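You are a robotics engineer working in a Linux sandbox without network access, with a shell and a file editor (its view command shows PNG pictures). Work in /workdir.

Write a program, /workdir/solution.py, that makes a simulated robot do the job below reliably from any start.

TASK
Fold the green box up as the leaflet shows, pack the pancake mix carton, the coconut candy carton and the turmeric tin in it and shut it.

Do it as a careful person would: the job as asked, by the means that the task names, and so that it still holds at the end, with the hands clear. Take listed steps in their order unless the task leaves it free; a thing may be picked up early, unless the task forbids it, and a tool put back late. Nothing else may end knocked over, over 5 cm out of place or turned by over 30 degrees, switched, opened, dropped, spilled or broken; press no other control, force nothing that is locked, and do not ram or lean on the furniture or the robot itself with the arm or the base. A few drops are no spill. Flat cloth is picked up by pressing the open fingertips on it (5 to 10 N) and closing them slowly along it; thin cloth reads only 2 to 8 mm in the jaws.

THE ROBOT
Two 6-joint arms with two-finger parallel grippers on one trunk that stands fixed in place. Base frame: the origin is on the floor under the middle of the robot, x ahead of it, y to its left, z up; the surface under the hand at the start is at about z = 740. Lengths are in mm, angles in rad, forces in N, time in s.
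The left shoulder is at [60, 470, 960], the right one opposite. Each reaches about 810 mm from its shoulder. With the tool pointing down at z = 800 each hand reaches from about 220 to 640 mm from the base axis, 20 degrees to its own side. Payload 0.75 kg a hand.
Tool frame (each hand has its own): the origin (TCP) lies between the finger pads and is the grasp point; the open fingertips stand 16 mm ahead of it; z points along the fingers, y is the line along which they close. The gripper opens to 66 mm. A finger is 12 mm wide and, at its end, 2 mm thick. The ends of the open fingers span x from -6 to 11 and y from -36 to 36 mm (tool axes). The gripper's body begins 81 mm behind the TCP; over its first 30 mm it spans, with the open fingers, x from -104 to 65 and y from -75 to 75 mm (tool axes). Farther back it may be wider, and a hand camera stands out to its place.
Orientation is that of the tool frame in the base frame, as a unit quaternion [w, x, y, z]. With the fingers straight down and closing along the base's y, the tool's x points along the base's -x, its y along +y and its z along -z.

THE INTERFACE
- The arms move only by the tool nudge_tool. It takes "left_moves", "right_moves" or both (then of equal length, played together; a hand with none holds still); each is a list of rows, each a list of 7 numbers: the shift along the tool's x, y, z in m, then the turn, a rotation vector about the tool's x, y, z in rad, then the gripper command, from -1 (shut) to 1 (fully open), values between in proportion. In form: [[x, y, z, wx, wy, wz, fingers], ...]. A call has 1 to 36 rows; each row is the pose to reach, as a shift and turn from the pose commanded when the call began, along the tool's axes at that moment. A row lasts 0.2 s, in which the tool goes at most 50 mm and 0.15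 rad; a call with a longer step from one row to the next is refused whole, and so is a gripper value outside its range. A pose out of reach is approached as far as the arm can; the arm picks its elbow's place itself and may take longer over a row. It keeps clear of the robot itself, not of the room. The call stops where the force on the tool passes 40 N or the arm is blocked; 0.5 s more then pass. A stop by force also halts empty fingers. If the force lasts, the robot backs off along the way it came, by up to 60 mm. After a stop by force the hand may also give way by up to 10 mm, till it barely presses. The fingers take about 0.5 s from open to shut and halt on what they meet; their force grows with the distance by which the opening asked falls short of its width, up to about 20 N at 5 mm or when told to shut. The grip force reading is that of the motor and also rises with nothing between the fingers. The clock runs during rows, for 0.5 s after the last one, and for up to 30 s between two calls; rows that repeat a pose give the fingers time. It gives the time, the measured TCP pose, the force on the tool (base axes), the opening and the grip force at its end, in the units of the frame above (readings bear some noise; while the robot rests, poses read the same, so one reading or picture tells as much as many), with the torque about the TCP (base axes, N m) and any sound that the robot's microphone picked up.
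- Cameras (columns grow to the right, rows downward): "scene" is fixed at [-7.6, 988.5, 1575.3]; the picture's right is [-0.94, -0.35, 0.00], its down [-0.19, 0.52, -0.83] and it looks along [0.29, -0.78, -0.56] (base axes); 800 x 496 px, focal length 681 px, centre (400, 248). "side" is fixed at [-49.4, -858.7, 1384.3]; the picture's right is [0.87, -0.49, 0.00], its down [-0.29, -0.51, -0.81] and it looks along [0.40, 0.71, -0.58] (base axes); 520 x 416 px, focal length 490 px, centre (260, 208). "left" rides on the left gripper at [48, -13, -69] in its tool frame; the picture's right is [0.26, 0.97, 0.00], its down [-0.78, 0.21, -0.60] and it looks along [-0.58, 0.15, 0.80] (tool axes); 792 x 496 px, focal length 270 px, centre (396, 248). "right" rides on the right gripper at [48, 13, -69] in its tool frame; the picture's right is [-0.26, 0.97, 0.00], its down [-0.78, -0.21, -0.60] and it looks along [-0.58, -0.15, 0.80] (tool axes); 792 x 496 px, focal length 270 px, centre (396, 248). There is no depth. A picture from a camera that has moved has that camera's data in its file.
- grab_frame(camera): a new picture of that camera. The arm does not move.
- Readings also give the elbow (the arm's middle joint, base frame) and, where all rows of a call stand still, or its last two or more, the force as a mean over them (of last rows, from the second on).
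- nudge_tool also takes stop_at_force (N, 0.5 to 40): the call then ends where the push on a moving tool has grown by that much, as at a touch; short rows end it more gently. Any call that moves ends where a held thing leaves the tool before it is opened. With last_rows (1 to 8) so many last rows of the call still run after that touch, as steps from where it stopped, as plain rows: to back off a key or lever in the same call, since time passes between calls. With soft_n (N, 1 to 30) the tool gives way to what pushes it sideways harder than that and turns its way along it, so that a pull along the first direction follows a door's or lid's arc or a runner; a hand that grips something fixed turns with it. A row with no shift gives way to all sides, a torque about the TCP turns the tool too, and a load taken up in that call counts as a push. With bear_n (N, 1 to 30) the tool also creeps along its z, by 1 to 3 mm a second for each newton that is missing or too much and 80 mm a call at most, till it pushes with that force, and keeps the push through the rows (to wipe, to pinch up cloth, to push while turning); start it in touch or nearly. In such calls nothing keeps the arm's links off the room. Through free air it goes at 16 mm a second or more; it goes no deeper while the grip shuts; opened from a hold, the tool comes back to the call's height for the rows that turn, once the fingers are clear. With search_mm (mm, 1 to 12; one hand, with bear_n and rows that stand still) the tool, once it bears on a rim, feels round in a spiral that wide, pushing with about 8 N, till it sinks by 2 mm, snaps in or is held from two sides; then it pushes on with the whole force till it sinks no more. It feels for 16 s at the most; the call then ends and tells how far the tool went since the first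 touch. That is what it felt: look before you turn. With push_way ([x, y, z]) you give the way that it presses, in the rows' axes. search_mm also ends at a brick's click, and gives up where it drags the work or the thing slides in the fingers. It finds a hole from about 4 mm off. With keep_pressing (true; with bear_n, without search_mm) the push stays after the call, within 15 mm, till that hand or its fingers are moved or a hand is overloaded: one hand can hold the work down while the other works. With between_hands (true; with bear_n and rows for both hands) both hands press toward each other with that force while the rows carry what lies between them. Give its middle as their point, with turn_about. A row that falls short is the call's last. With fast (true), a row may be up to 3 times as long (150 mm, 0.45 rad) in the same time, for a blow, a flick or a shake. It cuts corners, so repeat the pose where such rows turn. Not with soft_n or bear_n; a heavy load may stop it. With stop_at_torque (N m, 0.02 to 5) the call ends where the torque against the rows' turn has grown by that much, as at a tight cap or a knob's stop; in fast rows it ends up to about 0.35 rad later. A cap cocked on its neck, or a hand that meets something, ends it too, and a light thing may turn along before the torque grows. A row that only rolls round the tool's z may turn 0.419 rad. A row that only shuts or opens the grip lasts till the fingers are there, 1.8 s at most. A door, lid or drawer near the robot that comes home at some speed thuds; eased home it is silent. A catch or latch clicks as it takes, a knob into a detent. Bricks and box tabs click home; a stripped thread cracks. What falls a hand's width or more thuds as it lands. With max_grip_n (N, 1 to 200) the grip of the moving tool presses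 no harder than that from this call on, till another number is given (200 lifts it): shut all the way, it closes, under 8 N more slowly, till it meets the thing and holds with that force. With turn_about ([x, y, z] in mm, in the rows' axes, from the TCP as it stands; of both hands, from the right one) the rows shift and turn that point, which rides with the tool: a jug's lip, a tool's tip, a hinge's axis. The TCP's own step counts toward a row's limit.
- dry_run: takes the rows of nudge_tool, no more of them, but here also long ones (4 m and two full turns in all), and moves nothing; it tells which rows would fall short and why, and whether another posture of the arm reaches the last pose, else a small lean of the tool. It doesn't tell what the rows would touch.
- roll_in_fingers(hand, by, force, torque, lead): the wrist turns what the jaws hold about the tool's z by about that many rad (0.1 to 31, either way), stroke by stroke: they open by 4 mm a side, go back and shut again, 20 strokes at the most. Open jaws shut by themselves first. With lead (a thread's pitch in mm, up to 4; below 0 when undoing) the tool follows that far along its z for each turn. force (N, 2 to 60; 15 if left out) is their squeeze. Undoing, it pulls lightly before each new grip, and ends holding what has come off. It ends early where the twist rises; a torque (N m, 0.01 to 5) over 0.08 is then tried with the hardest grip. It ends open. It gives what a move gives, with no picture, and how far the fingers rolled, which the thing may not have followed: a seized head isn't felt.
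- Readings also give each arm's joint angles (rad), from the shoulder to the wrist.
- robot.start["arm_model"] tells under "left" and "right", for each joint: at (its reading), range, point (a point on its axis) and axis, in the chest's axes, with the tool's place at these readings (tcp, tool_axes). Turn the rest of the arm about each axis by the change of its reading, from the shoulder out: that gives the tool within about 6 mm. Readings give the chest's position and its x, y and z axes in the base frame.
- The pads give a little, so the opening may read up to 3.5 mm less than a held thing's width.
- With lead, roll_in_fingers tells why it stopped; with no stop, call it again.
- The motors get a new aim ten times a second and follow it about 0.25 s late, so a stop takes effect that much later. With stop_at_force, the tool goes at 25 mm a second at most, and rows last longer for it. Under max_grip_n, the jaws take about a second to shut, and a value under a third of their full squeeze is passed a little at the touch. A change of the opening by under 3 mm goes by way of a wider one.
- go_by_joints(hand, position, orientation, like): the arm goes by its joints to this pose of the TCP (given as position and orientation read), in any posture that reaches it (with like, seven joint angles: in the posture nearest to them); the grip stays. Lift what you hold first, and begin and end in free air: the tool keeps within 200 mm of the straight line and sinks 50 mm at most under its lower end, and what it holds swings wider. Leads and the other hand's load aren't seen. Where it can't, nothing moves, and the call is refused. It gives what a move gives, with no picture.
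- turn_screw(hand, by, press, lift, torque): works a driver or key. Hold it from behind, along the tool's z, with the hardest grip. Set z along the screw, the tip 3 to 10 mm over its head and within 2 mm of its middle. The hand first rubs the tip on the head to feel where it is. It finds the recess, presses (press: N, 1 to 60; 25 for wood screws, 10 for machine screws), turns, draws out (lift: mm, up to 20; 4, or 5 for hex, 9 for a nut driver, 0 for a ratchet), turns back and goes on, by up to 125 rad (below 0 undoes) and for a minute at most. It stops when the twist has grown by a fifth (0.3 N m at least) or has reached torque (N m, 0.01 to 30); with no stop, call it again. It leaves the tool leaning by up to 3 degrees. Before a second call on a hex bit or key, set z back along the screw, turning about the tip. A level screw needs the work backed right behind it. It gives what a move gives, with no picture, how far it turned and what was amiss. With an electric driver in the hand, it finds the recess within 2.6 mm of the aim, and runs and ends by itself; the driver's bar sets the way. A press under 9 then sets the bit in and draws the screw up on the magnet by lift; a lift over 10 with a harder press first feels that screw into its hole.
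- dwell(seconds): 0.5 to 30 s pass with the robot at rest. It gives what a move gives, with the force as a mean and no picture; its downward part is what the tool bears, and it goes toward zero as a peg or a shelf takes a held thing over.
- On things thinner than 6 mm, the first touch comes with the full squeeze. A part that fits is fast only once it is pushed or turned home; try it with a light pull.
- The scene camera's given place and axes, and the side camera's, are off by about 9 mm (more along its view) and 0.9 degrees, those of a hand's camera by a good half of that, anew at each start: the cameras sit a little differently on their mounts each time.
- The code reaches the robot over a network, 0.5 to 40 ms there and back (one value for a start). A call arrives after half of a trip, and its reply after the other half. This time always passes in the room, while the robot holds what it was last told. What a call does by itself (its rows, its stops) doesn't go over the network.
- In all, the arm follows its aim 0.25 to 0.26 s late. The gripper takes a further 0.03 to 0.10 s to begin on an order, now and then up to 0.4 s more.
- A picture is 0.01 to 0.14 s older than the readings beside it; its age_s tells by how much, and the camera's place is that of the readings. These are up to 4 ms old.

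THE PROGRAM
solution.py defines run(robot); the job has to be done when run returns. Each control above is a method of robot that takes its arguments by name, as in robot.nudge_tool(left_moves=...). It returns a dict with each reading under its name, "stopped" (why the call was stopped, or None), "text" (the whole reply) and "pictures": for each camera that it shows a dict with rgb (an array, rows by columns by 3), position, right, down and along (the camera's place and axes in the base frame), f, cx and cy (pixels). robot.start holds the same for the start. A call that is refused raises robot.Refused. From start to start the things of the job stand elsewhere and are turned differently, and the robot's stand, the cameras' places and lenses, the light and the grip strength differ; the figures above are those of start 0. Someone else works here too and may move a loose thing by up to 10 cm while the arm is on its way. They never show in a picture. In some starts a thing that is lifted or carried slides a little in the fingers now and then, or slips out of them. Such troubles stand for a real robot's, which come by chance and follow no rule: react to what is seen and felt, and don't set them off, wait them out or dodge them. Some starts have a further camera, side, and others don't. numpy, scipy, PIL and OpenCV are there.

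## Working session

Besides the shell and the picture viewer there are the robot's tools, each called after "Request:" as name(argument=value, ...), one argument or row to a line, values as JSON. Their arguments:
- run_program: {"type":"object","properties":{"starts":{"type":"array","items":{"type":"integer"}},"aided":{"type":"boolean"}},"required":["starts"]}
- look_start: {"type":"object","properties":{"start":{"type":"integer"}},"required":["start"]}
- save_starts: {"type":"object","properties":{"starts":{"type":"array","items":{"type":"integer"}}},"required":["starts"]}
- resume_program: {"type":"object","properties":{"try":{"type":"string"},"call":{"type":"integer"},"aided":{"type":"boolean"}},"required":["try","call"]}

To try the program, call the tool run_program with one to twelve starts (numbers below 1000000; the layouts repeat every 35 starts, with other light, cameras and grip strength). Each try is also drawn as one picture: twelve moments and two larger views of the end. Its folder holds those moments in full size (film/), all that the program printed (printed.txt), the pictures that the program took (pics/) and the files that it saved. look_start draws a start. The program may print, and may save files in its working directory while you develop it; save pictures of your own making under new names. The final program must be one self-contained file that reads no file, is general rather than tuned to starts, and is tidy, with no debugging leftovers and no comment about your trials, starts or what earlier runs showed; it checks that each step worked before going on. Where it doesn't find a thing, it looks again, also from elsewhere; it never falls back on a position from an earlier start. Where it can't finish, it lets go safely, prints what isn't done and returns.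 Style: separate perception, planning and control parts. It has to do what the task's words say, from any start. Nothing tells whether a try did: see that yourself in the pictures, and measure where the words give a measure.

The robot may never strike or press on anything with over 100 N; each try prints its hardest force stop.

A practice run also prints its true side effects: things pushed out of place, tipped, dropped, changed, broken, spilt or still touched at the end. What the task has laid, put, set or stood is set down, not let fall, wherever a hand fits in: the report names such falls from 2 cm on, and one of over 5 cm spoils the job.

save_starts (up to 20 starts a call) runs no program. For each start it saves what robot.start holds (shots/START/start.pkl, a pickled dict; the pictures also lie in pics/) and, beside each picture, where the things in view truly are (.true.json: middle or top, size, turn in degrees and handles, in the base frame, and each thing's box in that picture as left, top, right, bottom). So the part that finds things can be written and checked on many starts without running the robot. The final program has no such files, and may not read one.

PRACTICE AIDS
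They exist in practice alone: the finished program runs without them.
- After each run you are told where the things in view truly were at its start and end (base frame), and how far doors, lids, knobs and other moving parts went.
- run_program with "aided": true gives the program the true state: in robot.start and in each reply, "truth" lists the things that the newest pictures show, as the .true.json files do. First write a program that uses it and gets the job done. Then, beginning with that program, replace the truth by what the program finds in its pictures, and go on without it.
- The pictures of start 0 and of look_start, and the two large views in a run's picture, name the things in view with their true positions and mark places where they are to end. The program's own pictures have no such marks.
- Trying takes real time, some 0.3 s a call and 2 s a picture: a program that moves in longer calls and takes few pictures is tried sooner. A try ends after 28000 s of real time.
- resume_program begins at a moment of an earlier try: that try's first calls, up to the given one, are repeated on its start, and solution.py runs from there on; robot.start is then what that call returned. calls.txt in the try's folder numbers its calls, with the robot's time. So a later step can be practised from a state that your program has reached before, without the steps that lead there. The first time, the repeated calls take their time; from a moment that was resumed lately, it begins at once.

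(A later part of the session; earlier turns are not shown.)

View /workdir/tmp/v.png

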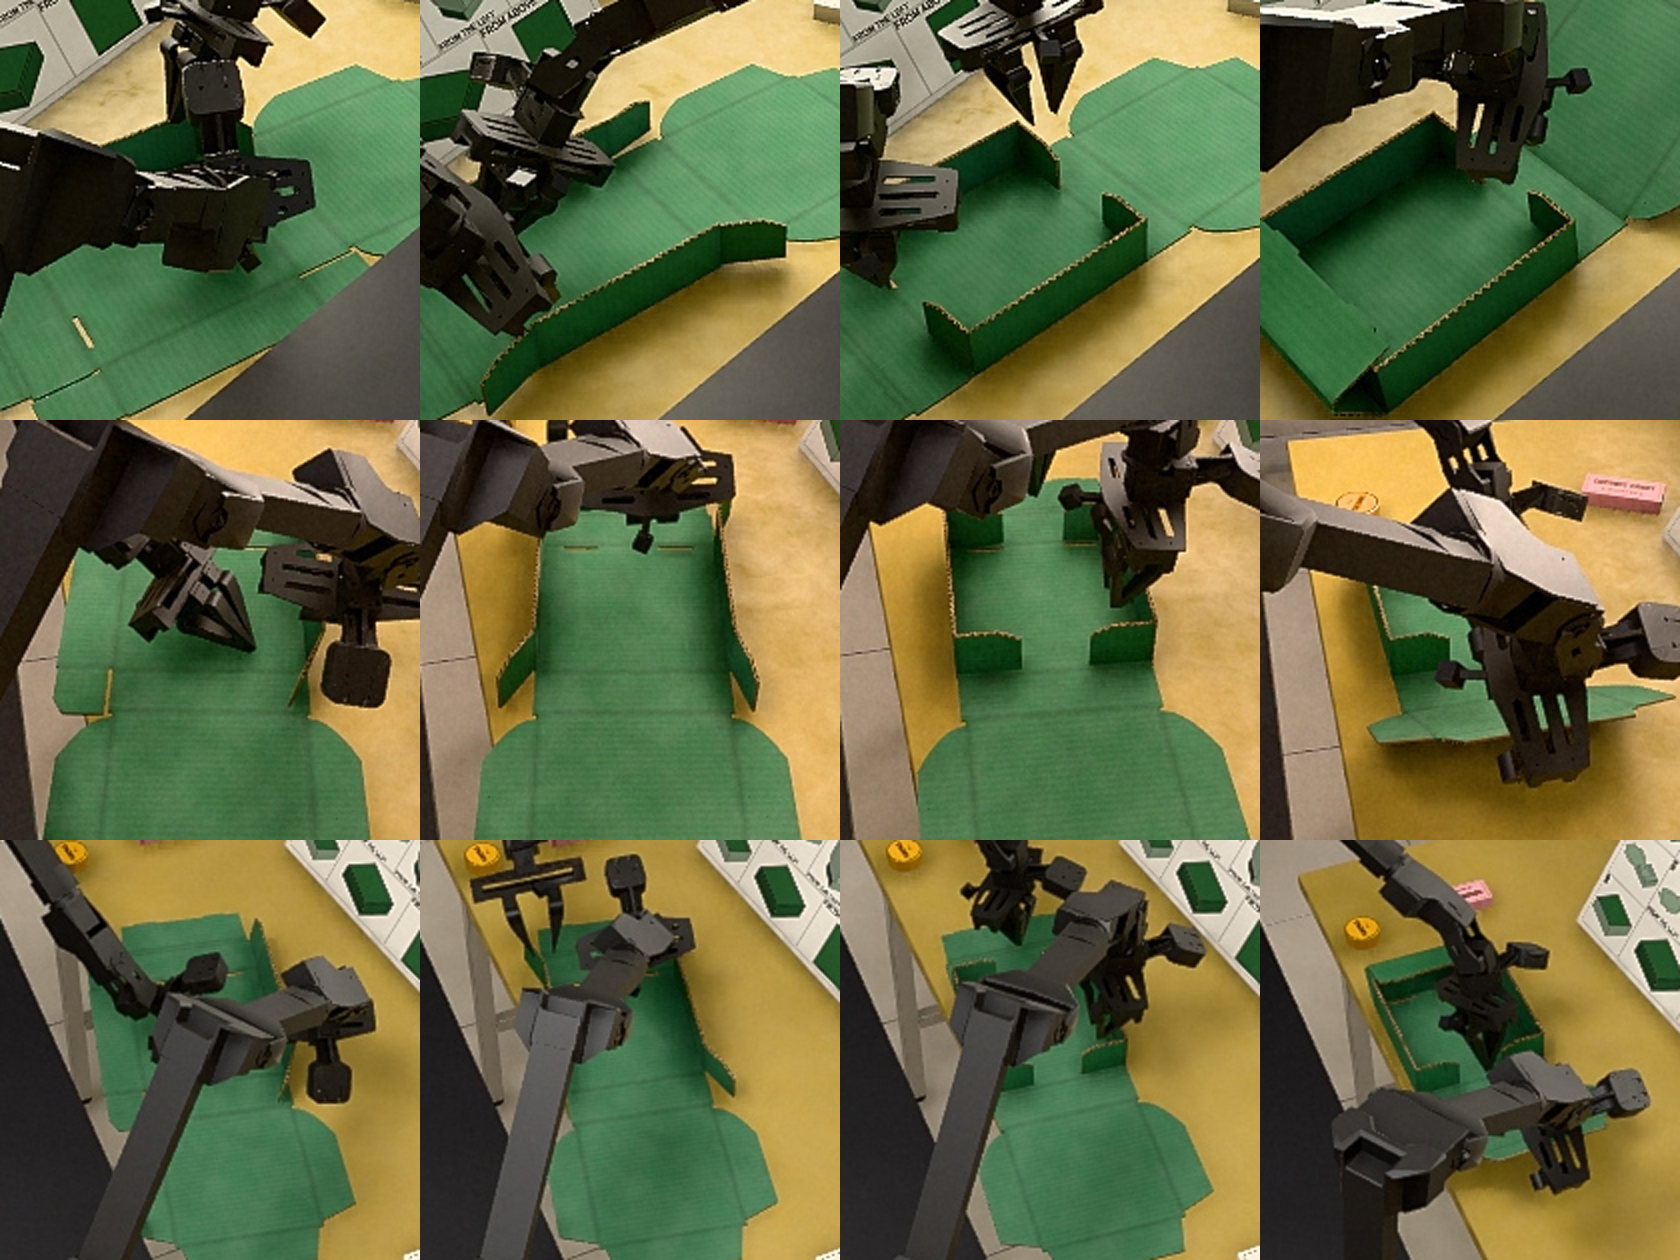

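```bash
cd /workdir; ls; wc -l src/*.py dev/common_dev.py dev/e29.py
```

```text
dev
pics
runs
shots
solution.py
src
start0
tmp
tools
   294 src/a_model.py
   305 src/b_perception.py
   592 src/c_planning.py
   223 src/d_control.py
   607 src/e_job.py
   159 dev/common_dev.py
    29 dev/e29.py
  2209 total
```

```bash
cd /workdir; cat src/a_model.py
```

```text
"""Fold a mailer box with two arms, pack three goods in it and shut it."""
import re
from functools import cached_property
from itertools import product

import cv2
import numpy as np
from scipy.ndimage import map_coordinates
from scipy.optimize import minimize
from scipy.spatial.distance import cdist
from scipy.spatial.transform import Rotation

# =====================================================================================
# MODELS: rigid motions, the arms and the card. Lengths in mm, angles in rad.
# =====================================================================================

HANDS = ("left", "right")
TABLE_Z = 740.0
X, Y, Z = np.eye(3)
TIP, TIP_HALF = np.array([4.0, 0.0, 16.0]), 5.1  # the middle of the fingers' ends in the tool's frame, and half their width
rad = np.radians


class Failed(Exception):
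    """A step did not work and could not be put right."""


class Stopped(Failed):
    """The robot ended a move early."""


def unit(v):
    v = np.asarray(v, float)
    return v / np.linalg.norm(v)


def turn(vector):
    """Rotation matrix of a rotation vector."""
    return cv2.Rodrigues(np.asarray(vector, float))[0]


def turn_vector(matrix):
    return Rotation.from_matrix(matrix).as_rotvec()


def pose(position=(0, 0, 0), rotation=None):
    T = np.eye(4)
    T[:3, 3] = position
    if rotation is not None:
        T[:3, :3] = rotation
    return T


def inverse(T):
    return pose(-T[:3, :3].T @ T[:3, 3], T[:3, :3].T)


def apply(T, points):
    return np.asarray(points, float) @ T[:3, :3].T + T[:3, 3]


def about(point, vector):
    """The motion that turns by a rotation vector about a point."""
    R = turn(vector)
    return pose(np.asarray(point, float) - R @ point, R)


def on_table(x, y, yaw):
    return pose((x, y, TABLE_Z), turn(Z * yaw))


def yaw_of(T):
    return np.arctan2(T[1, 0], T[0, 0])


def wrap(angle):
    return (angle + np.pi) % (2 * np.pi) - np.pi


def blend(A, B, share):
    """The pose that lies this share of the way from A to B."""
    R = A[:3, :3] @ turn(share * turn_vector(A[:3, :3].T @ B[:3, :3]))
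    return pose(A[:3, 3] + share * (B[:3, 3] - A[:3, 3]), R)


def apart(A, B):
    """Distance and angle between two poses."""
    cosine = (np.trace(A[:3, :3].T @ B[:3, :3]) - 1) / 2
    return np.linalg.norm(A[:3, 3] - B[:3, 3]), np.arccos(np.clip(cosine, -1, 1))


def other(hand):
    return "right" if hand == "left" else "left"


class Arm:
    """Kinematics of one arm. Its six joints leave out the reading that never changes."""

    JOINTS = [0, 1, 3, 4, 5, 6]
    ELBOW, FOREARM, HAND = np.array([59.55, 0.0, 300.0]), 300.0, 199.8

    def __init__(self, hand, start):
        model = start["arm_model"][hand]
        self.side = 1.0 if hand == "left" else -1.0
        self.shoulder = np.array(model["point"][1]) + np.round(start["chest position"])
        self.limits = np.array(model["range"])[self.JOINTS]

    def links(self, q):
        """Elbow, wrist, the joints' axes and the tool's pose."""
        R, axes, turned = np.eye(3), [], []
        for angle, axis in zip(q, (-self.side * Z, Y, Y, -self.side * Z, Y, -self.side * Z)):
            axes.append(R @ axis)
            R = R @ turn(axis * angle)
            turned.append(R)
        elbow = self.shoulder + turned[1] @ self.ELBOW
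        wrist = elbow + self.FOREARM * turned[2][:, 2]
        return elbow, wrist, np.array(axes), pose(wrist + self.HAND * R[:, 2], R)

    def tool(self, q):
        return self.links(q)[3]

    def joints(self, T, near=None):
        """Joint angles for a tool pose with the elbow up, or None where there are none."""
        d = T[:3, 3] - self.HAND * T[:3, 2] - self.shoulder
        upper, span = np.linalg.norm(self.ELBOW), np.linalg.norm(d)
        if not 120.0 < span < upper + self.FOREARM - 0.5:
            return None
        offset = np.arctan2(self.ELBOW[0], self.ELBOW[2])
        bend = np.arccos((span**2 - upper**2 - self.FOREARM**2) / (2 * upper * self.FOREARM))
        rise = np.arctan2(self.FOREARM * np.sin(bend), upper + self.FOREARM * np.cos(bend))
        heading = np.arctan2(d[1], d[0])
        shoulder = np.arctan2(np.hypot(d[0], d[1]), d[2]) - rise - offset
        W = (turn(Z * heading) @ turn(Y * (shoulder + bend + offset))).T @ T[:3, :3]
        roll, pitch, spin = (np.arctan2(W[1, 2], W[0, 2]), np.arccos(np.clip(W[2, 2], -1, 1)),
                             np.arctan2(W[2, 1], -W[2, 0]))
        s = -self.side
        options = [np.array([s * heading, shoulder, bend + offset, s * wrap(roll + flip), sign * pitch,
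                             s * wrap(spin + flip)]) for flip, sign in ((0, 1), (np.pi, -1))]
        q = options[0] if near is None else min(options, key=lambda o: abs(o[3] - near[3]))
        return q if np.all((q > self.limits[:, 0] + 0.01) & (q < self.limits[:, 1] - 0.01)) else None

    def levers(self, q, point):
        """How fast a point that rides on the tool moves with each joint, one row a joint."""
        elbow, wrist, axes, _ = self.links(q)
        return np.cross(axes, point - np.array([self.shoulder, self.shoulder, elbow, wrist, wrist, wrist]))

    def weight_torques(self, q):
        """Roughly what the arm's own weight asks of each joint, in N m."""
        elbow, wrist, axes, T = self.links(q)
        masses = ((1, 0.3 * self.shoulder + 0.7 * elbow, 0.79), (3, 0.38 * elbow + 0.62 * wrist, 0.73),
                  (5, apply(T, (-10.0, 0.0, -117.0)), 0.72))
        pivots = (self.shoulder, self.shoulder, elbow, wrist, wrist, wrist)
        torques = np.zeros(6)
        for link, centre, mass in masses:
            for j in range(1, link + 1):
                arm = centre - pivots[j]
                torques[j] += 0.00981 * mass * (axes[j][1] * arm[0] - axes[j][0] * arm[1])
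        return torques


class Calibration:
    """How a hand and its camera truly lie, given the arm's joint readings.

    The values are six joint offsets, six sags per N m of weight, and the camera's shift and turn
    on its mount.
    """

    SPREAD = np.r_[[0.03] * 6, 1e-5, 0.002, 0.004, 0.015, 0.015, 1e-5, [4.0] * 3, [0.008] * 3]

    def __init__(self, arm):
        self.arm = arm
        self.values = np.zeros(18)
        right, along = unit((0.2567 * arm.side, 0.9665, 0.0)), unit((-0.5774, 0.1533 * arm.side, 0.8019))
        down = unit(np.cross(along, right))
        self.mount = pose((47.8, -12.6 * arm.side, -69.4), np.array([np.cross(down, along), down, along]).T)

    def error(self, q):
        return self.values[:6] + self.values[6:12] * self.arm.weight_torques(q)

    def tool(self, q):
        return self.arm.tool(q + self.error(q))

    def camera_in_tool(self):
        return pose(self.mount[:3, 3] + self.values[12:15], turn(self.values[15:]) @ self.mount[:3, :3])

    def joints(self, T, near=None):
        """The readings at which the tool truly has this pose."""
        q = self.arm.joints(T, near)
        return None if q is None else q - self.error(q)


# The blank lies flat in the box's frame: origin under the middle of its floor, y toward the lid.
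CARD = 2.9
HALF_WIDTH, HALF_DEPTH, WALL = 91.5, 96.6, 53.0
EAR_HINGE, WING_HINGE = 93.3, 87.0
TOP_HINGE, INNER_HINGE, LID_HINGE, FLAP_HINGE = -149.5, -156.3, 149.6, 332.5


class Panel:
    """One stiff piece of the blank, with the crease that joins it to its parent."""

    def __init__(self, parent, pivot, outward, outline):
        self.parent = parent
        self.pivot = np.array([*pivot, CARD / 2])
        self.outward = np.array([*outward, 0.0])
        self.axis = np.cross(self.outward, Z)
        corners = np.array(outline, float)
        following = np.roll(corners, -1, axis=0)
        if np.sum(corners[:, 0] * following[:, 1] - corners[:, 1] * following[:, 0]) < 0:
            corners = corners[::-1]
        self.corners = np.c_[corners, np.zeros(len(corners))]
        points, normals = [], []
        for a, b in zip(self.corners, np.roll(self.corners, -1, axis=0)):
            for step in np.arange(3.0, np.linalg.norm(b - a) - 2.9, 5.0):
                points.append(a + step * unit(b - a))
                normals.append(np.cross(unit(b - a), Z))
        self.edge_points, self.edge_normals = np.array(points), np.array(normals)


def make_panels():
    def both(half):
        return half + [(-x, y) for x, y in reversed(half)]

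    panels = {
        "floor": Panel(None, (0, 0), (0, 1), both([(HALF_WIDTH, -HALF_DEPTH), (HALF_WIDTH, HALF_DEPTH)])),
        "front": Panel("floor", (0, -HALF_DEPTH), (0, -1), both([(91.5, -HALF_DEPTH), (91.5, TOP_HINGE)])),
        "top": Panel("front", (0, TOP_HINGE), (0, -1), both([(89.3, TOP_HINGE), (89.3, INNER_HINGE)])),
        "inner": Panel("top", (0, INNER_HINGE), (0, -1), both(
            [(89.2, INNER_HINGE), (86.4, -207.3), (68, -207.3), (66, -210.3), (35, -210.3), (33, -207.3)])),
        "back": Panel("floor", (0, HALF_DEPTH), (0, 1), both([(89.5, HALF_DEPTH), (89.5, LID_HINGE)])),
        "lid": Panel("back", (0, LID_HINGE), (0, 1), both([(WING_HINGE, LID_HINGE), (WING_HINGE, FLAP_HINGE)])),
        "flap": Panel("lid", (0, FLAP_HINGE), (0, 1), both([(82.2, FLAP_HINGE), (70, 377)])),
    }
    for s, name in ((1, "near"), (-1, "far")):
        def mirrored(outline, sy=1):
            return [(s * x, sy * y) for x, y in outline]

        ear = [(94.0, EAR_HINGE), (143, EAR_HINGE), (143, 133.3), (133.6, 152.4), (94.0, 152.4)]
        panels[name + " side"] = Panel("floor", (s * HALF_WIDTH, 0), (s, 0), mirrored(
            [(HALF_WIDTH, -EAR_HINGE), (144.9, -EAR_HINGE), (144.9, EAR_HINGE), (HALF_WIDTH, EAR_HINGE)]))
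        panels[name + " front ear"] = Panel(name + " side", (s * 118.7, -EAR_HINGE), (0, -1), mirrored(ear, -1))
        panels[name + " back ear"] = Panel(name + " side", (s * 118.7, EAR_HINGE), (0, 1), mirrored(ear))
        panels[name + " wing"] = Panel("lid", (s * WING_HINGE, 255.0), (s, 0), mirrored(
            [(WING_HINGE, 153.3), (101, 162), (113.5, 175.7), (121.8, 188.5), (129, 202.5), (129, 308.7),
             (WING_HINGE, 325.8)]))
    return panels


PANELS = make_panels()


class Box:
    """Where the box lies and how far each crease is folded, from 0 when flat."""

    def __init__(self, place, angles=None):
        self.place = place
        self.angles = dict.fromkeys(PANELS, 0.0) | (angles or {})

    def folded(self, angles):
        return Box(self.place, self.angles | angles)

    def frames(self):
        """For each panel, the motion from the flat blank's frame to the room."""
        frames = {}
        for name, panel in PANELS.items():
            before = frames[panel.parent] if panel.parent else self.place
            frames[name] = before @ about(panel.pivot, panel.axis * self.angles[name])
        return frames

    @staticmethod
    def hangs_on(name, crease):
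        while name and name != crease:
            name = PANELS[name].parent
        return name is not None



class Good:
    """A thing to pack: its size, its colour, and its place in the box, where its length lies along y."""

    def __init__(self, size, kind, berth, round_=False):
        self.size, self.kind, self.round = np.array(size, float), kind, round_
        self.berth = pose((*berth, CARD), turn(Z * np.pi / 2))
        if round_:
            around = np.linspace(0, 2 * np.pi, 24, endpoint=False)
            outline = np.c_[np.cos(around), np.sin(around)]
        else:
            outline = np.array([(1, 1), (-1, 1), (-1, -1), (1, -1)])
        self.foot = np.c_[outline * self.size[:2] / 2, np.zeros(len(outline))]


GOODS = {"pancake mix carton": Good((130, 55, 24), "white", (35, 0)),
         "coconut candy carton": Good((100, 45, 20), "pink", (-39, -28)),
         "turmeric tin": Good((54, 54, 22), "orange", (-36, 58), True)}
```

```bash
cd /workdir; cat src/b_perception.py
```

```text
# =====================================================================================
# PERCEPTION
# =====================================================================================

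CELL = 4.0
GRID = np.stack(np.meshgrid(np.arange(120, 1000, CELL), np.arange(-700, 700, CELL), indexing="ij"), axis=-1)


def ramp(values, low, high):
    return np.clip((values - low) / (high - low), 0, 1)


class View:
    """One picture. A hand's picture knows the joint readings that it was taken at."""

    def __init__(self, picture, calibration=None, q=None):
        self.calibration, self.q = calibration, q
        self.f, self.centre = picture["f"], np.array([picture["cx"], picture["cy"]]) - 0.5
        self.given = pose(picture["position"], np.array([picture[k] for k in ("right", "down", "along")]).T)
        self.rgb = np.asarray(picture["rgb"])
        smooth = cv2.GaussianBlur(self.rgb.astype(np.float32), (0, 0), 0.7) + 3
        self.red = smooth[..., 0]
        self.bright = smooth.max(axis=2)
        self.greenness = np.log(smooth[..., 1] / smooth[..., 0])
        self.yellowness = np.log(smooth[..., 1] / smooth[..., 2])
        self.slack = np.zeros(6)
        self.update()

    def update(self):
        """Work the camera's pose out anew from the calibration and this picture's own slack."""
        if self.calibration:
            q = self.q + self.calibration.error(self.q) + self.slack
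            self.camera = self.calibration.arm.tool(q) @ self.calibration.camera_in_tool()
        else:
            self.camera = pose(self.given[:3, 3] + self.slack[:3], turn(self.slack[3:]) @ self.given[:3, :3])

    def slack_spread(self):
        return np.array([.002, .002, .003, .004, .004, .005]) if self.calibration else np.r_[[8.0] * 3, [0.012] * 3]

    def slack_twists(self):
        """How each slack value moves the camera, as rows of a turn and a shift of the origin."""
        if not self.calibration:
            return np.array([np.r_[0, 0, 0, e] for e in np.eye(3)]
                            + [np.r_[e, np.cross(self.camera[:3, 3], e)] for e in np.eye(3)])
        arm = self.calibration.arm
        elbow, wrist, axes, _ = arm.links(self.q + self.calibration.error(self.q))
        return np.c_[axes, np.cross([arm.shoulder, arm.shoulder, elbow, wrist, wrist, wrist], axes)]

    def calibration_twists(self):
        joints = self.slack_twists()
        axes = self.calibration.tool(self.q)[:3, :3].T
        return np.vstack([joints, joints * self.calibration.arm.weight_torques(self.q)[:, None],
                          np.c_[np.zeros((3, 3)), axes], np.c_[axes, np.cross(self.camera[:3, 3], axes)]])

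    def local(self, points):
        return (np.asarray(points, float) - self.camera[:3, 3]) @ self.camera[:3, :3]

    def project(self, points):
        p = self.local(points)
        return self.centre + self.f * p[..., :2] / np.maximum(p[..., 2:], 5.0)

    def on_plane(self, pixels, z):
        rays = np.c_[(np.asarray(pixels, float) - self.centre) / self.f, np.ones(len(pixels))] @ self.camera[:3, :3].T
        return self.camera[:3, 3] + rays * ((z - self.camera[2, 3]) / np.minimum(rays[:, 2:], -1e-3))

    @staticmethod
    def sample(image, pixels):
        return map_coordinates(image, [pixels[..., 1], pixels[..., 0]], order=1, cval=np.nan)

    def fill(self, mask, corners, value=1):
        """Draw a flat polygon into a mask, cut off where it passes behind the camera."""
        p, kept = self.local(corners), []
        for a, b in zip(p, np.roll(p, -1, axis=0)):
            if a[2] > 10:
                kept.append(a)
            if (a[2] > 10) != (b[2] > 10):
                kept.append(a + (b - a) * (10 - a[2]) / (b[2] - a[2]))
        if len(kept) > 2:
            kept = np.array(kept)
            pixels = self.centre + self.f * kept[:, :2] / kept[:, 2:]
            cv2.fillPoly(mask, [np.round(pixels * 8).astype(np.int32)], value, shift=3)

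    @cached_property
    def kinds(self):
        """How much each pixel looks like each thing, from 0 to 1, with colours judged against the table's."""
        green, yellow, lit = self.greenness, self.yellowness, ramp(self.bright, 45, 70)
        plain = (yellow > 0.3) & (np.abs(green + 0.2) < 0.22) & (lit > 0.9)
        usual = [np.median(image[plain]) if plain.any() else value for image, value in ((green, -0.17), (yellow, 0.8))]
        plain &= (np.abs(green - usual[0]) < 0.08) & (np.abs(yellow / usual[1] - 1) < 0.4)

        def around(image):
            small = cv2.resize(image.astype(np.float32), None, fx=0.125, fy=0.125, interpolation=cv2.INTER_AREA)
            return cv2.resize(cv2.GaussianBlur(small, (0, 0), 6), image.shape[::-1])

        table = [(around(image * plain) + 0.02 * value) / (around(plain) + 0.02) for image, value in zip((green, yellow), usual)]
        hue, depth = green - table[0], yellow / table[1]
        odd = ramp(np.hypot(hue / 0.045, (depth - 1) / 0.35), 0.7, 1.4)
        pale, reddish = ramp(depth, 0.55, 0.35), ramp(green, -0.13, -0.2)
        kinds = {"card": ramp(green, 0.08, 0.2) * ramp(self.bright, 25, 45),
                 "table": (1 - odd) * lit,
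                 "white": pale * (1 - reddish) * ramp(green, 0.1, 0.04) * ramp(self.bright / np.median(self.bright[plain]) if plain.any() else lit, 0.45, 0.7),
                 "pink": ramp(depth, 0.45, 0.3) * reddish * lit,
                 "orange": odd * ramp(depth, 0.3, 0.45) * ramp(hue, 0.03, 0.0) * lit}
        return {kind: mask.astype(np.float32) for kind, mask in kinds.items()}

    def from_above(self, kind, height=0.0):
        """A kind's mask as it would lie on the grid, were all that is seen so high above the table."""
        points = np.dstack([GRID, np.full(GRID.shape[:2], TABLE_Z + height)])
        pixels = np.where(self.local(points)[..., 2:] > 40, self.project(points), -9).astype(np.float32)
        return cv2.remap(self.kinds[kind], pixels, None, cv2.INTER_LINEAR)

    def silhouette(self, box):
        mask = np.zeros(self.red.shape, np.uint8)
        for name, frame in box.frames().items():
            self.fill(mask, apply(frame, PANELS[name].corners + Z * CARD / 2))
        return mask


def find_edges(view, box, reach):
    """Match the box's outline with steps from green to table within reach pixels of it.

    Gives the outline's points, their panels, the normals in the picture and the offsets along them.
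    """
    names = list(PANELS)
    frames = box.frames()
    low = np.vstack([apply(frames[n], PANELS[n].edge_points) for n in names])
    normal = np.vstack([PANELS[n].edge_normals @ frames[n][:3, :3].T for n in names])
    up = np.vstack([np.tile(frames[n][:3, 2], (len(PANELS[n].edge_points), 1)) for n in names])
    owner = np.concatenate([[i] * len(PANELS[n].edge_points) for i, n in enumerate(names)])
    along = view.project(low + np.cross(up, normal)) - view.project(low)
    across = np.c_[along[:, 1], -along[:, 0]] / (np.linalg.norm(along, axis=1, keepdims=True) + 1e-9)
    across *= np.sign(np.sum(across * (view.project(low + normal) - view.project(low)), axis=1))[:, None]
    outer = np.sum(across * (view.project(low + CARD * up) - view.project(low)), axis=1) > 0
    points = low + CARD * up * outer[:, None]
    pixels = view.project(points)
    covered = view.silhouette(box).astype(np.float32)
    keep = (view.local(points)[:, 2] > 40) & (view.sample(covered, pixels + 2.5 * across) < 0.3)
    keep &= view.sample(covered, pixels + 5 * across) < 0.3
    points, owner, across, pixels = points[keep], owner[keep], across[keep], pixels[keep]
    steps = np.arange(-reach - 3, reach + 3.01, 0.5)
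    line = pixels[:, None] + steps[None, :, None] * across[:, None]
    red, green, yellow = (view.sample(image, line) for image in (view.red, view.greenness, view.yellowness))
    fitting = (green[:, :-12] > 0.15) & (green[:, 12:] < 0.05) & (yellow[:, 12:] > 0.2)
    rise = np.nan_to_num(np.where(fitting, red[:, 7:-5] - red[:, 5:-7], 0))
    best = np.clip((rise * (1 - 0.4 * np.abs(steps[6:-6]) / reach)).argmax(axis=1), 1, rise.shape[1] - 2)
    a, b, c = (rise[np.arange(len(best)), best + k] for k in (-1, 0, 1))
    found = (a > 0) & (c > 0) & (b > 5)
    offset = steps[6:-6][best] + np.clip(0.25 * (a - c) / np.minimum(a - 2 * b + c, -1e-6), -0.5, 0.5)
    return points[found], owner[found], across[found], offset[found]


def fit_box(views, guess, creases=None, shift=5.0, reaches=(12, 8, 5, 3, 3), calibrations=()):
    """Fit the box's place, the given creases (name: spread) and calibrations to the pictures.

    Gives the box, the number of outline points that agree, and how uncertain each crease stays.
    """
    creases = creases or {}
    first_own = 3 + len(creases)
    first_slack = first_own + 18 * len(calibrations)
    spread = np.concatenate([[shift, shift, shift / 150], list(creases.values())]
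                            + [c.SPREAD for c in calibrations] + [v.slack_spread() for v in views])
    x = np.concatenate([np.zeros(first_own)] + [c.values for c in calibrations] + [v.slack for v in views])
    moved = np.array([[Box.hangs_on(name, crease) for crease in creases] for name in PANELS], bool)
    box = guess
    for reach in reaches:
        frames, rows, offsets = box.frames(), [], []
        own = [np.r_[0, 0, 0, X], np.r_[0, 0, 0, Y], np.r_[Z, np.cross(box.place[:3, 3], Z)]]
        for name in creases:
            axis = frames[name][:3, :3] @ PANELS[name].axis
            own.append(np.r_[axis, np.cross(apply(frames[name], PANELS[name].pivot), axis)])
        for i, view in enumerate(views):
            view.update()
            points, owner, across, offset = find_edges(view, box, reach)
            p = view.local(points)
            pull = (np.c_[across, -np.sum(across * p[:, :2], axis=1) / p[:, 2]] * view.f / p[:, 2:]) @ view.camera[:3, :3].T
            wrench = np.c_[np.cross(points, pull), pull]
            J = np.zeros((len(points), len(x)))
            J[:, :first_own] = wrench @ np.array(own).T
            J[:, 3:first_own] *= moved[owner]
            if view.calibration in calibrations:
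                k = first_own + 18 * calibrations.index(view.calibration)
                J[:, k:k + 18] = -wrench @ view.calibration_twists().T
            J[:, first_slack + 6 * i:first_slack + 6 * i + 6] = -wrench @ view.slack_twists().T
            rows.append(J)
            offsets.append(offset)
        J, offset = np.vstack(rows), np.concatenate(offsets)
        step = np.zeros(len(x))
        for scale in np.array([0.5, 0.3, 0.2, 0.15]) * reach:
            weight = 1 / (1 + ((offset - J @ step) / scale) ** 2) / max(1.5, scale) ** 2
            information = J.T @ (J * weight[:, None]) + np.diag(spread**-2.0)
            step = np.linalg.solve(information, J.T @ (weight * offset) - x / spread**2)
        x = x + step
        place = on_table(*(guess.place[:2, 3] + x[:2]), yaw_of(guess.place) + x[2])
        box = Box(place, guess.angles | {n: guess.angles[n] + x[3 + k] for k, n in enumerate(creases)})
        for k, calibration in enumerate(calibrations):
            calibration.values = x[first_own + 18 * k:first_own + 18 * k + 18]
        for i, view in enumerate(views):
            view.slack = x[first_slack + 6 * i:first_slack + 6 * i + 6]
            view.update()
    doubt = np.sqrt(np.diag(np.linalg.inv(information)))
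    agreeing = int(np.sum(np.abs(offset - J @ step) < 1.0))
    return box, agreeing, dict(zip(["x", "y", "yaw", *creases], doubt))



def stencil(outlines, yaw, reach):
    """Flat outlines, turned about their origin, on a patch of the grid that reaches so far to each side."""
    half = int(reach / CELL)
    patch = np.zeros((2 * half + 1,) * 2, np.uint8)
    for outline in outlines:
        cells = (np.asarray(outline, float)[:, :2] @ turn(Z * yaw)[:2, :2].T / CELL + half)[:, ::-1]
        cv2.fillPoly(patch, [np.round(cells * 8).astype(np.int32)], 1, shift=3)
    return patch.astype(np.float32)


def rectangle(x0, x1, y0, y1):
    return [(x0, y0), (x1, y0), (x1, y1), (x0, y1)]


def best_match(layers, yaws, reach):
    """Where some outlines, each laid on its own map, cover the most. Gives the mean cover and the place."""
    best = (-np.inf, None)
    for yaw in yaws:
        score = 0
        for outlines, image in layers:
            patch = stencil(outlines, yaw, reach)
            score = score + cv2.filter2D(image, -1, patch / patch.sum(), borderType=cv2.BORDER_CONSTANT)
        cell = np.unravel_index(score.argmax(), score.shape)
        if score[cell] > best[0]:
            best = (score[cell], on_table(*GRID[cell], yaw))
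    return best


def overview(views, kind, height=0.0):
    """On the grid, the share of a kind among all that the pictures show there."""
    seen = sum(view.from_above(k, height) for view in views for k in view.kinds)
    return sum(view.from_above(kind, height) for view in views) / (seen + 0.3)


def find_blank(views):
    """The flat blank's rough place, or None."""
    outlines = [panel.corners for panel in PANELS.values()]
    layers = [(outlines, overview(views, "card") - overview(views, "table"))]
    _, place = best_match(layers, rad(np.arange(104, 257, 8)), 390)
    cover, place = best_match(layers, yaw_of(place) + rad(np.arange(-6, 7, 1.5)), 390)
    return place if cover > 0.4 else None


def find_table_edge(views):
    """How near to the robot the table is seen to come."""
    share = overview(views, "table")[:, np.abs(GRID[0, :, 1]) < 550]
    enough = np.percentile(share, 75, axis=1) > 0.5
    return GRID[np.argmax(np.convolve(enough, np.ones(5))[4:] == 5), 0, 0]


def find_leaflet(views):
    """The middle of the leaflet's foot, with x pointing away from the robot, or None."""
    white, table = overview(views, "white"), overview(views, "table")
    layers = [([rectangle(0, 20, -210, 210)], white - table), ([rectangle(-20, 0, -210, 210)], table - white),
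              ([rectangle(-4, 12, s * 214, s * 250) for s in (1, -1)], table - white)]
    cover, place = best_match(layers, rad(np.arange(-45, 46, 3)), 260)
    return place if cover > 1.2 else None


def find_good(views, name, near=None):
    """A good's rough place on the table, anywhere or within 160 mm of a place, and how well it shows."""
    good = GOODS[name]
    height = 0.8 * good.size[2]
    own, table = overview(views, good.kind, height), overview(views, "table", height)
    if near is not None:
        own = own * (np.linalg.norm(GRID - near[:2, 3], axis=2) < 160 + good.size[0] / 2)
    x, y = good.size[:2] / 2 + 10
    rim = [rectangle(s * x, s * (x + 14), -y, y) for s in (1, -1)] + [rectangle(-x, x, s * y, s * (y + 14)) for s in (1, -1)]
    layers = [([good.foot], 2 * own - table), (rim, 0.7 * table - 1.5 * own)]
    return best_match(layers, [0.0] if good.round else rad(np.arange(0, 180, 7.5)), 100)


def fit_good(views, name, guess, height=0.0):
    """A good's place from its outline in the pictures, and how sharply that outline shows, from 0 to 1."""
    good = GOODS[name]
    corners = np.vstack([good.foot + Z * height, good.foot + Z * (height + good.size[2])])

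    def contrast(values, spread):
        place, steps = on_table(*values[:2], values[2] / 40), []
        for view in views:
            points = apply(place, corners)
            if view.local(points)[:, 2].min() < 30:
                continue
            hull = cv2.convexHull(view.project(points).astype(np.float32))[:, 0]
            sides = np.roll(hull, -1, axis=0) - hull
            share = np.linspace(0.05, 0.95, 2 if good.round else 10)[:, None, None]
            outward = spread * view.f / np.linalg.norm(view.local(place[:3, 3])) * sides[:, ::-1] * (1, -1)
            outward /= np.linalg.norm(sides, axis=1, keepdims=True) + 1e-6
            step = sum(s * view.sample(view.kinds[good.kind], hull + share * sides - s * k * outward)
                       for s in (1, -1) for k in (0.33, 0.67, 1)) / 3
            steps.append(np.average(np.nan_to_num(step).mean(axis=0), weights=np.linalg.norm(sides, axis=1)))
        return -np.sum(np.square(np.maximum(steps, 0)))

    values = np.array([*guess[:2, 3], 40 * yaw_of(guess)])
    for spread in (16, 7, 3):
        simplex = values + np.vstack([np.zeros(3), spread * 0.7 * np.eye(3)])
        result = minimize(contrast, values, (spread,), "Nelder-Mead", options={"initial_simplex": simplex, "xatol": 0.2, "fatol": 1e-3})
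        values = result.x
    return pose(Z * height) @ on_table(*values[:2], values[2] / 40), np.sqrt(-result.fun / len(views))
```

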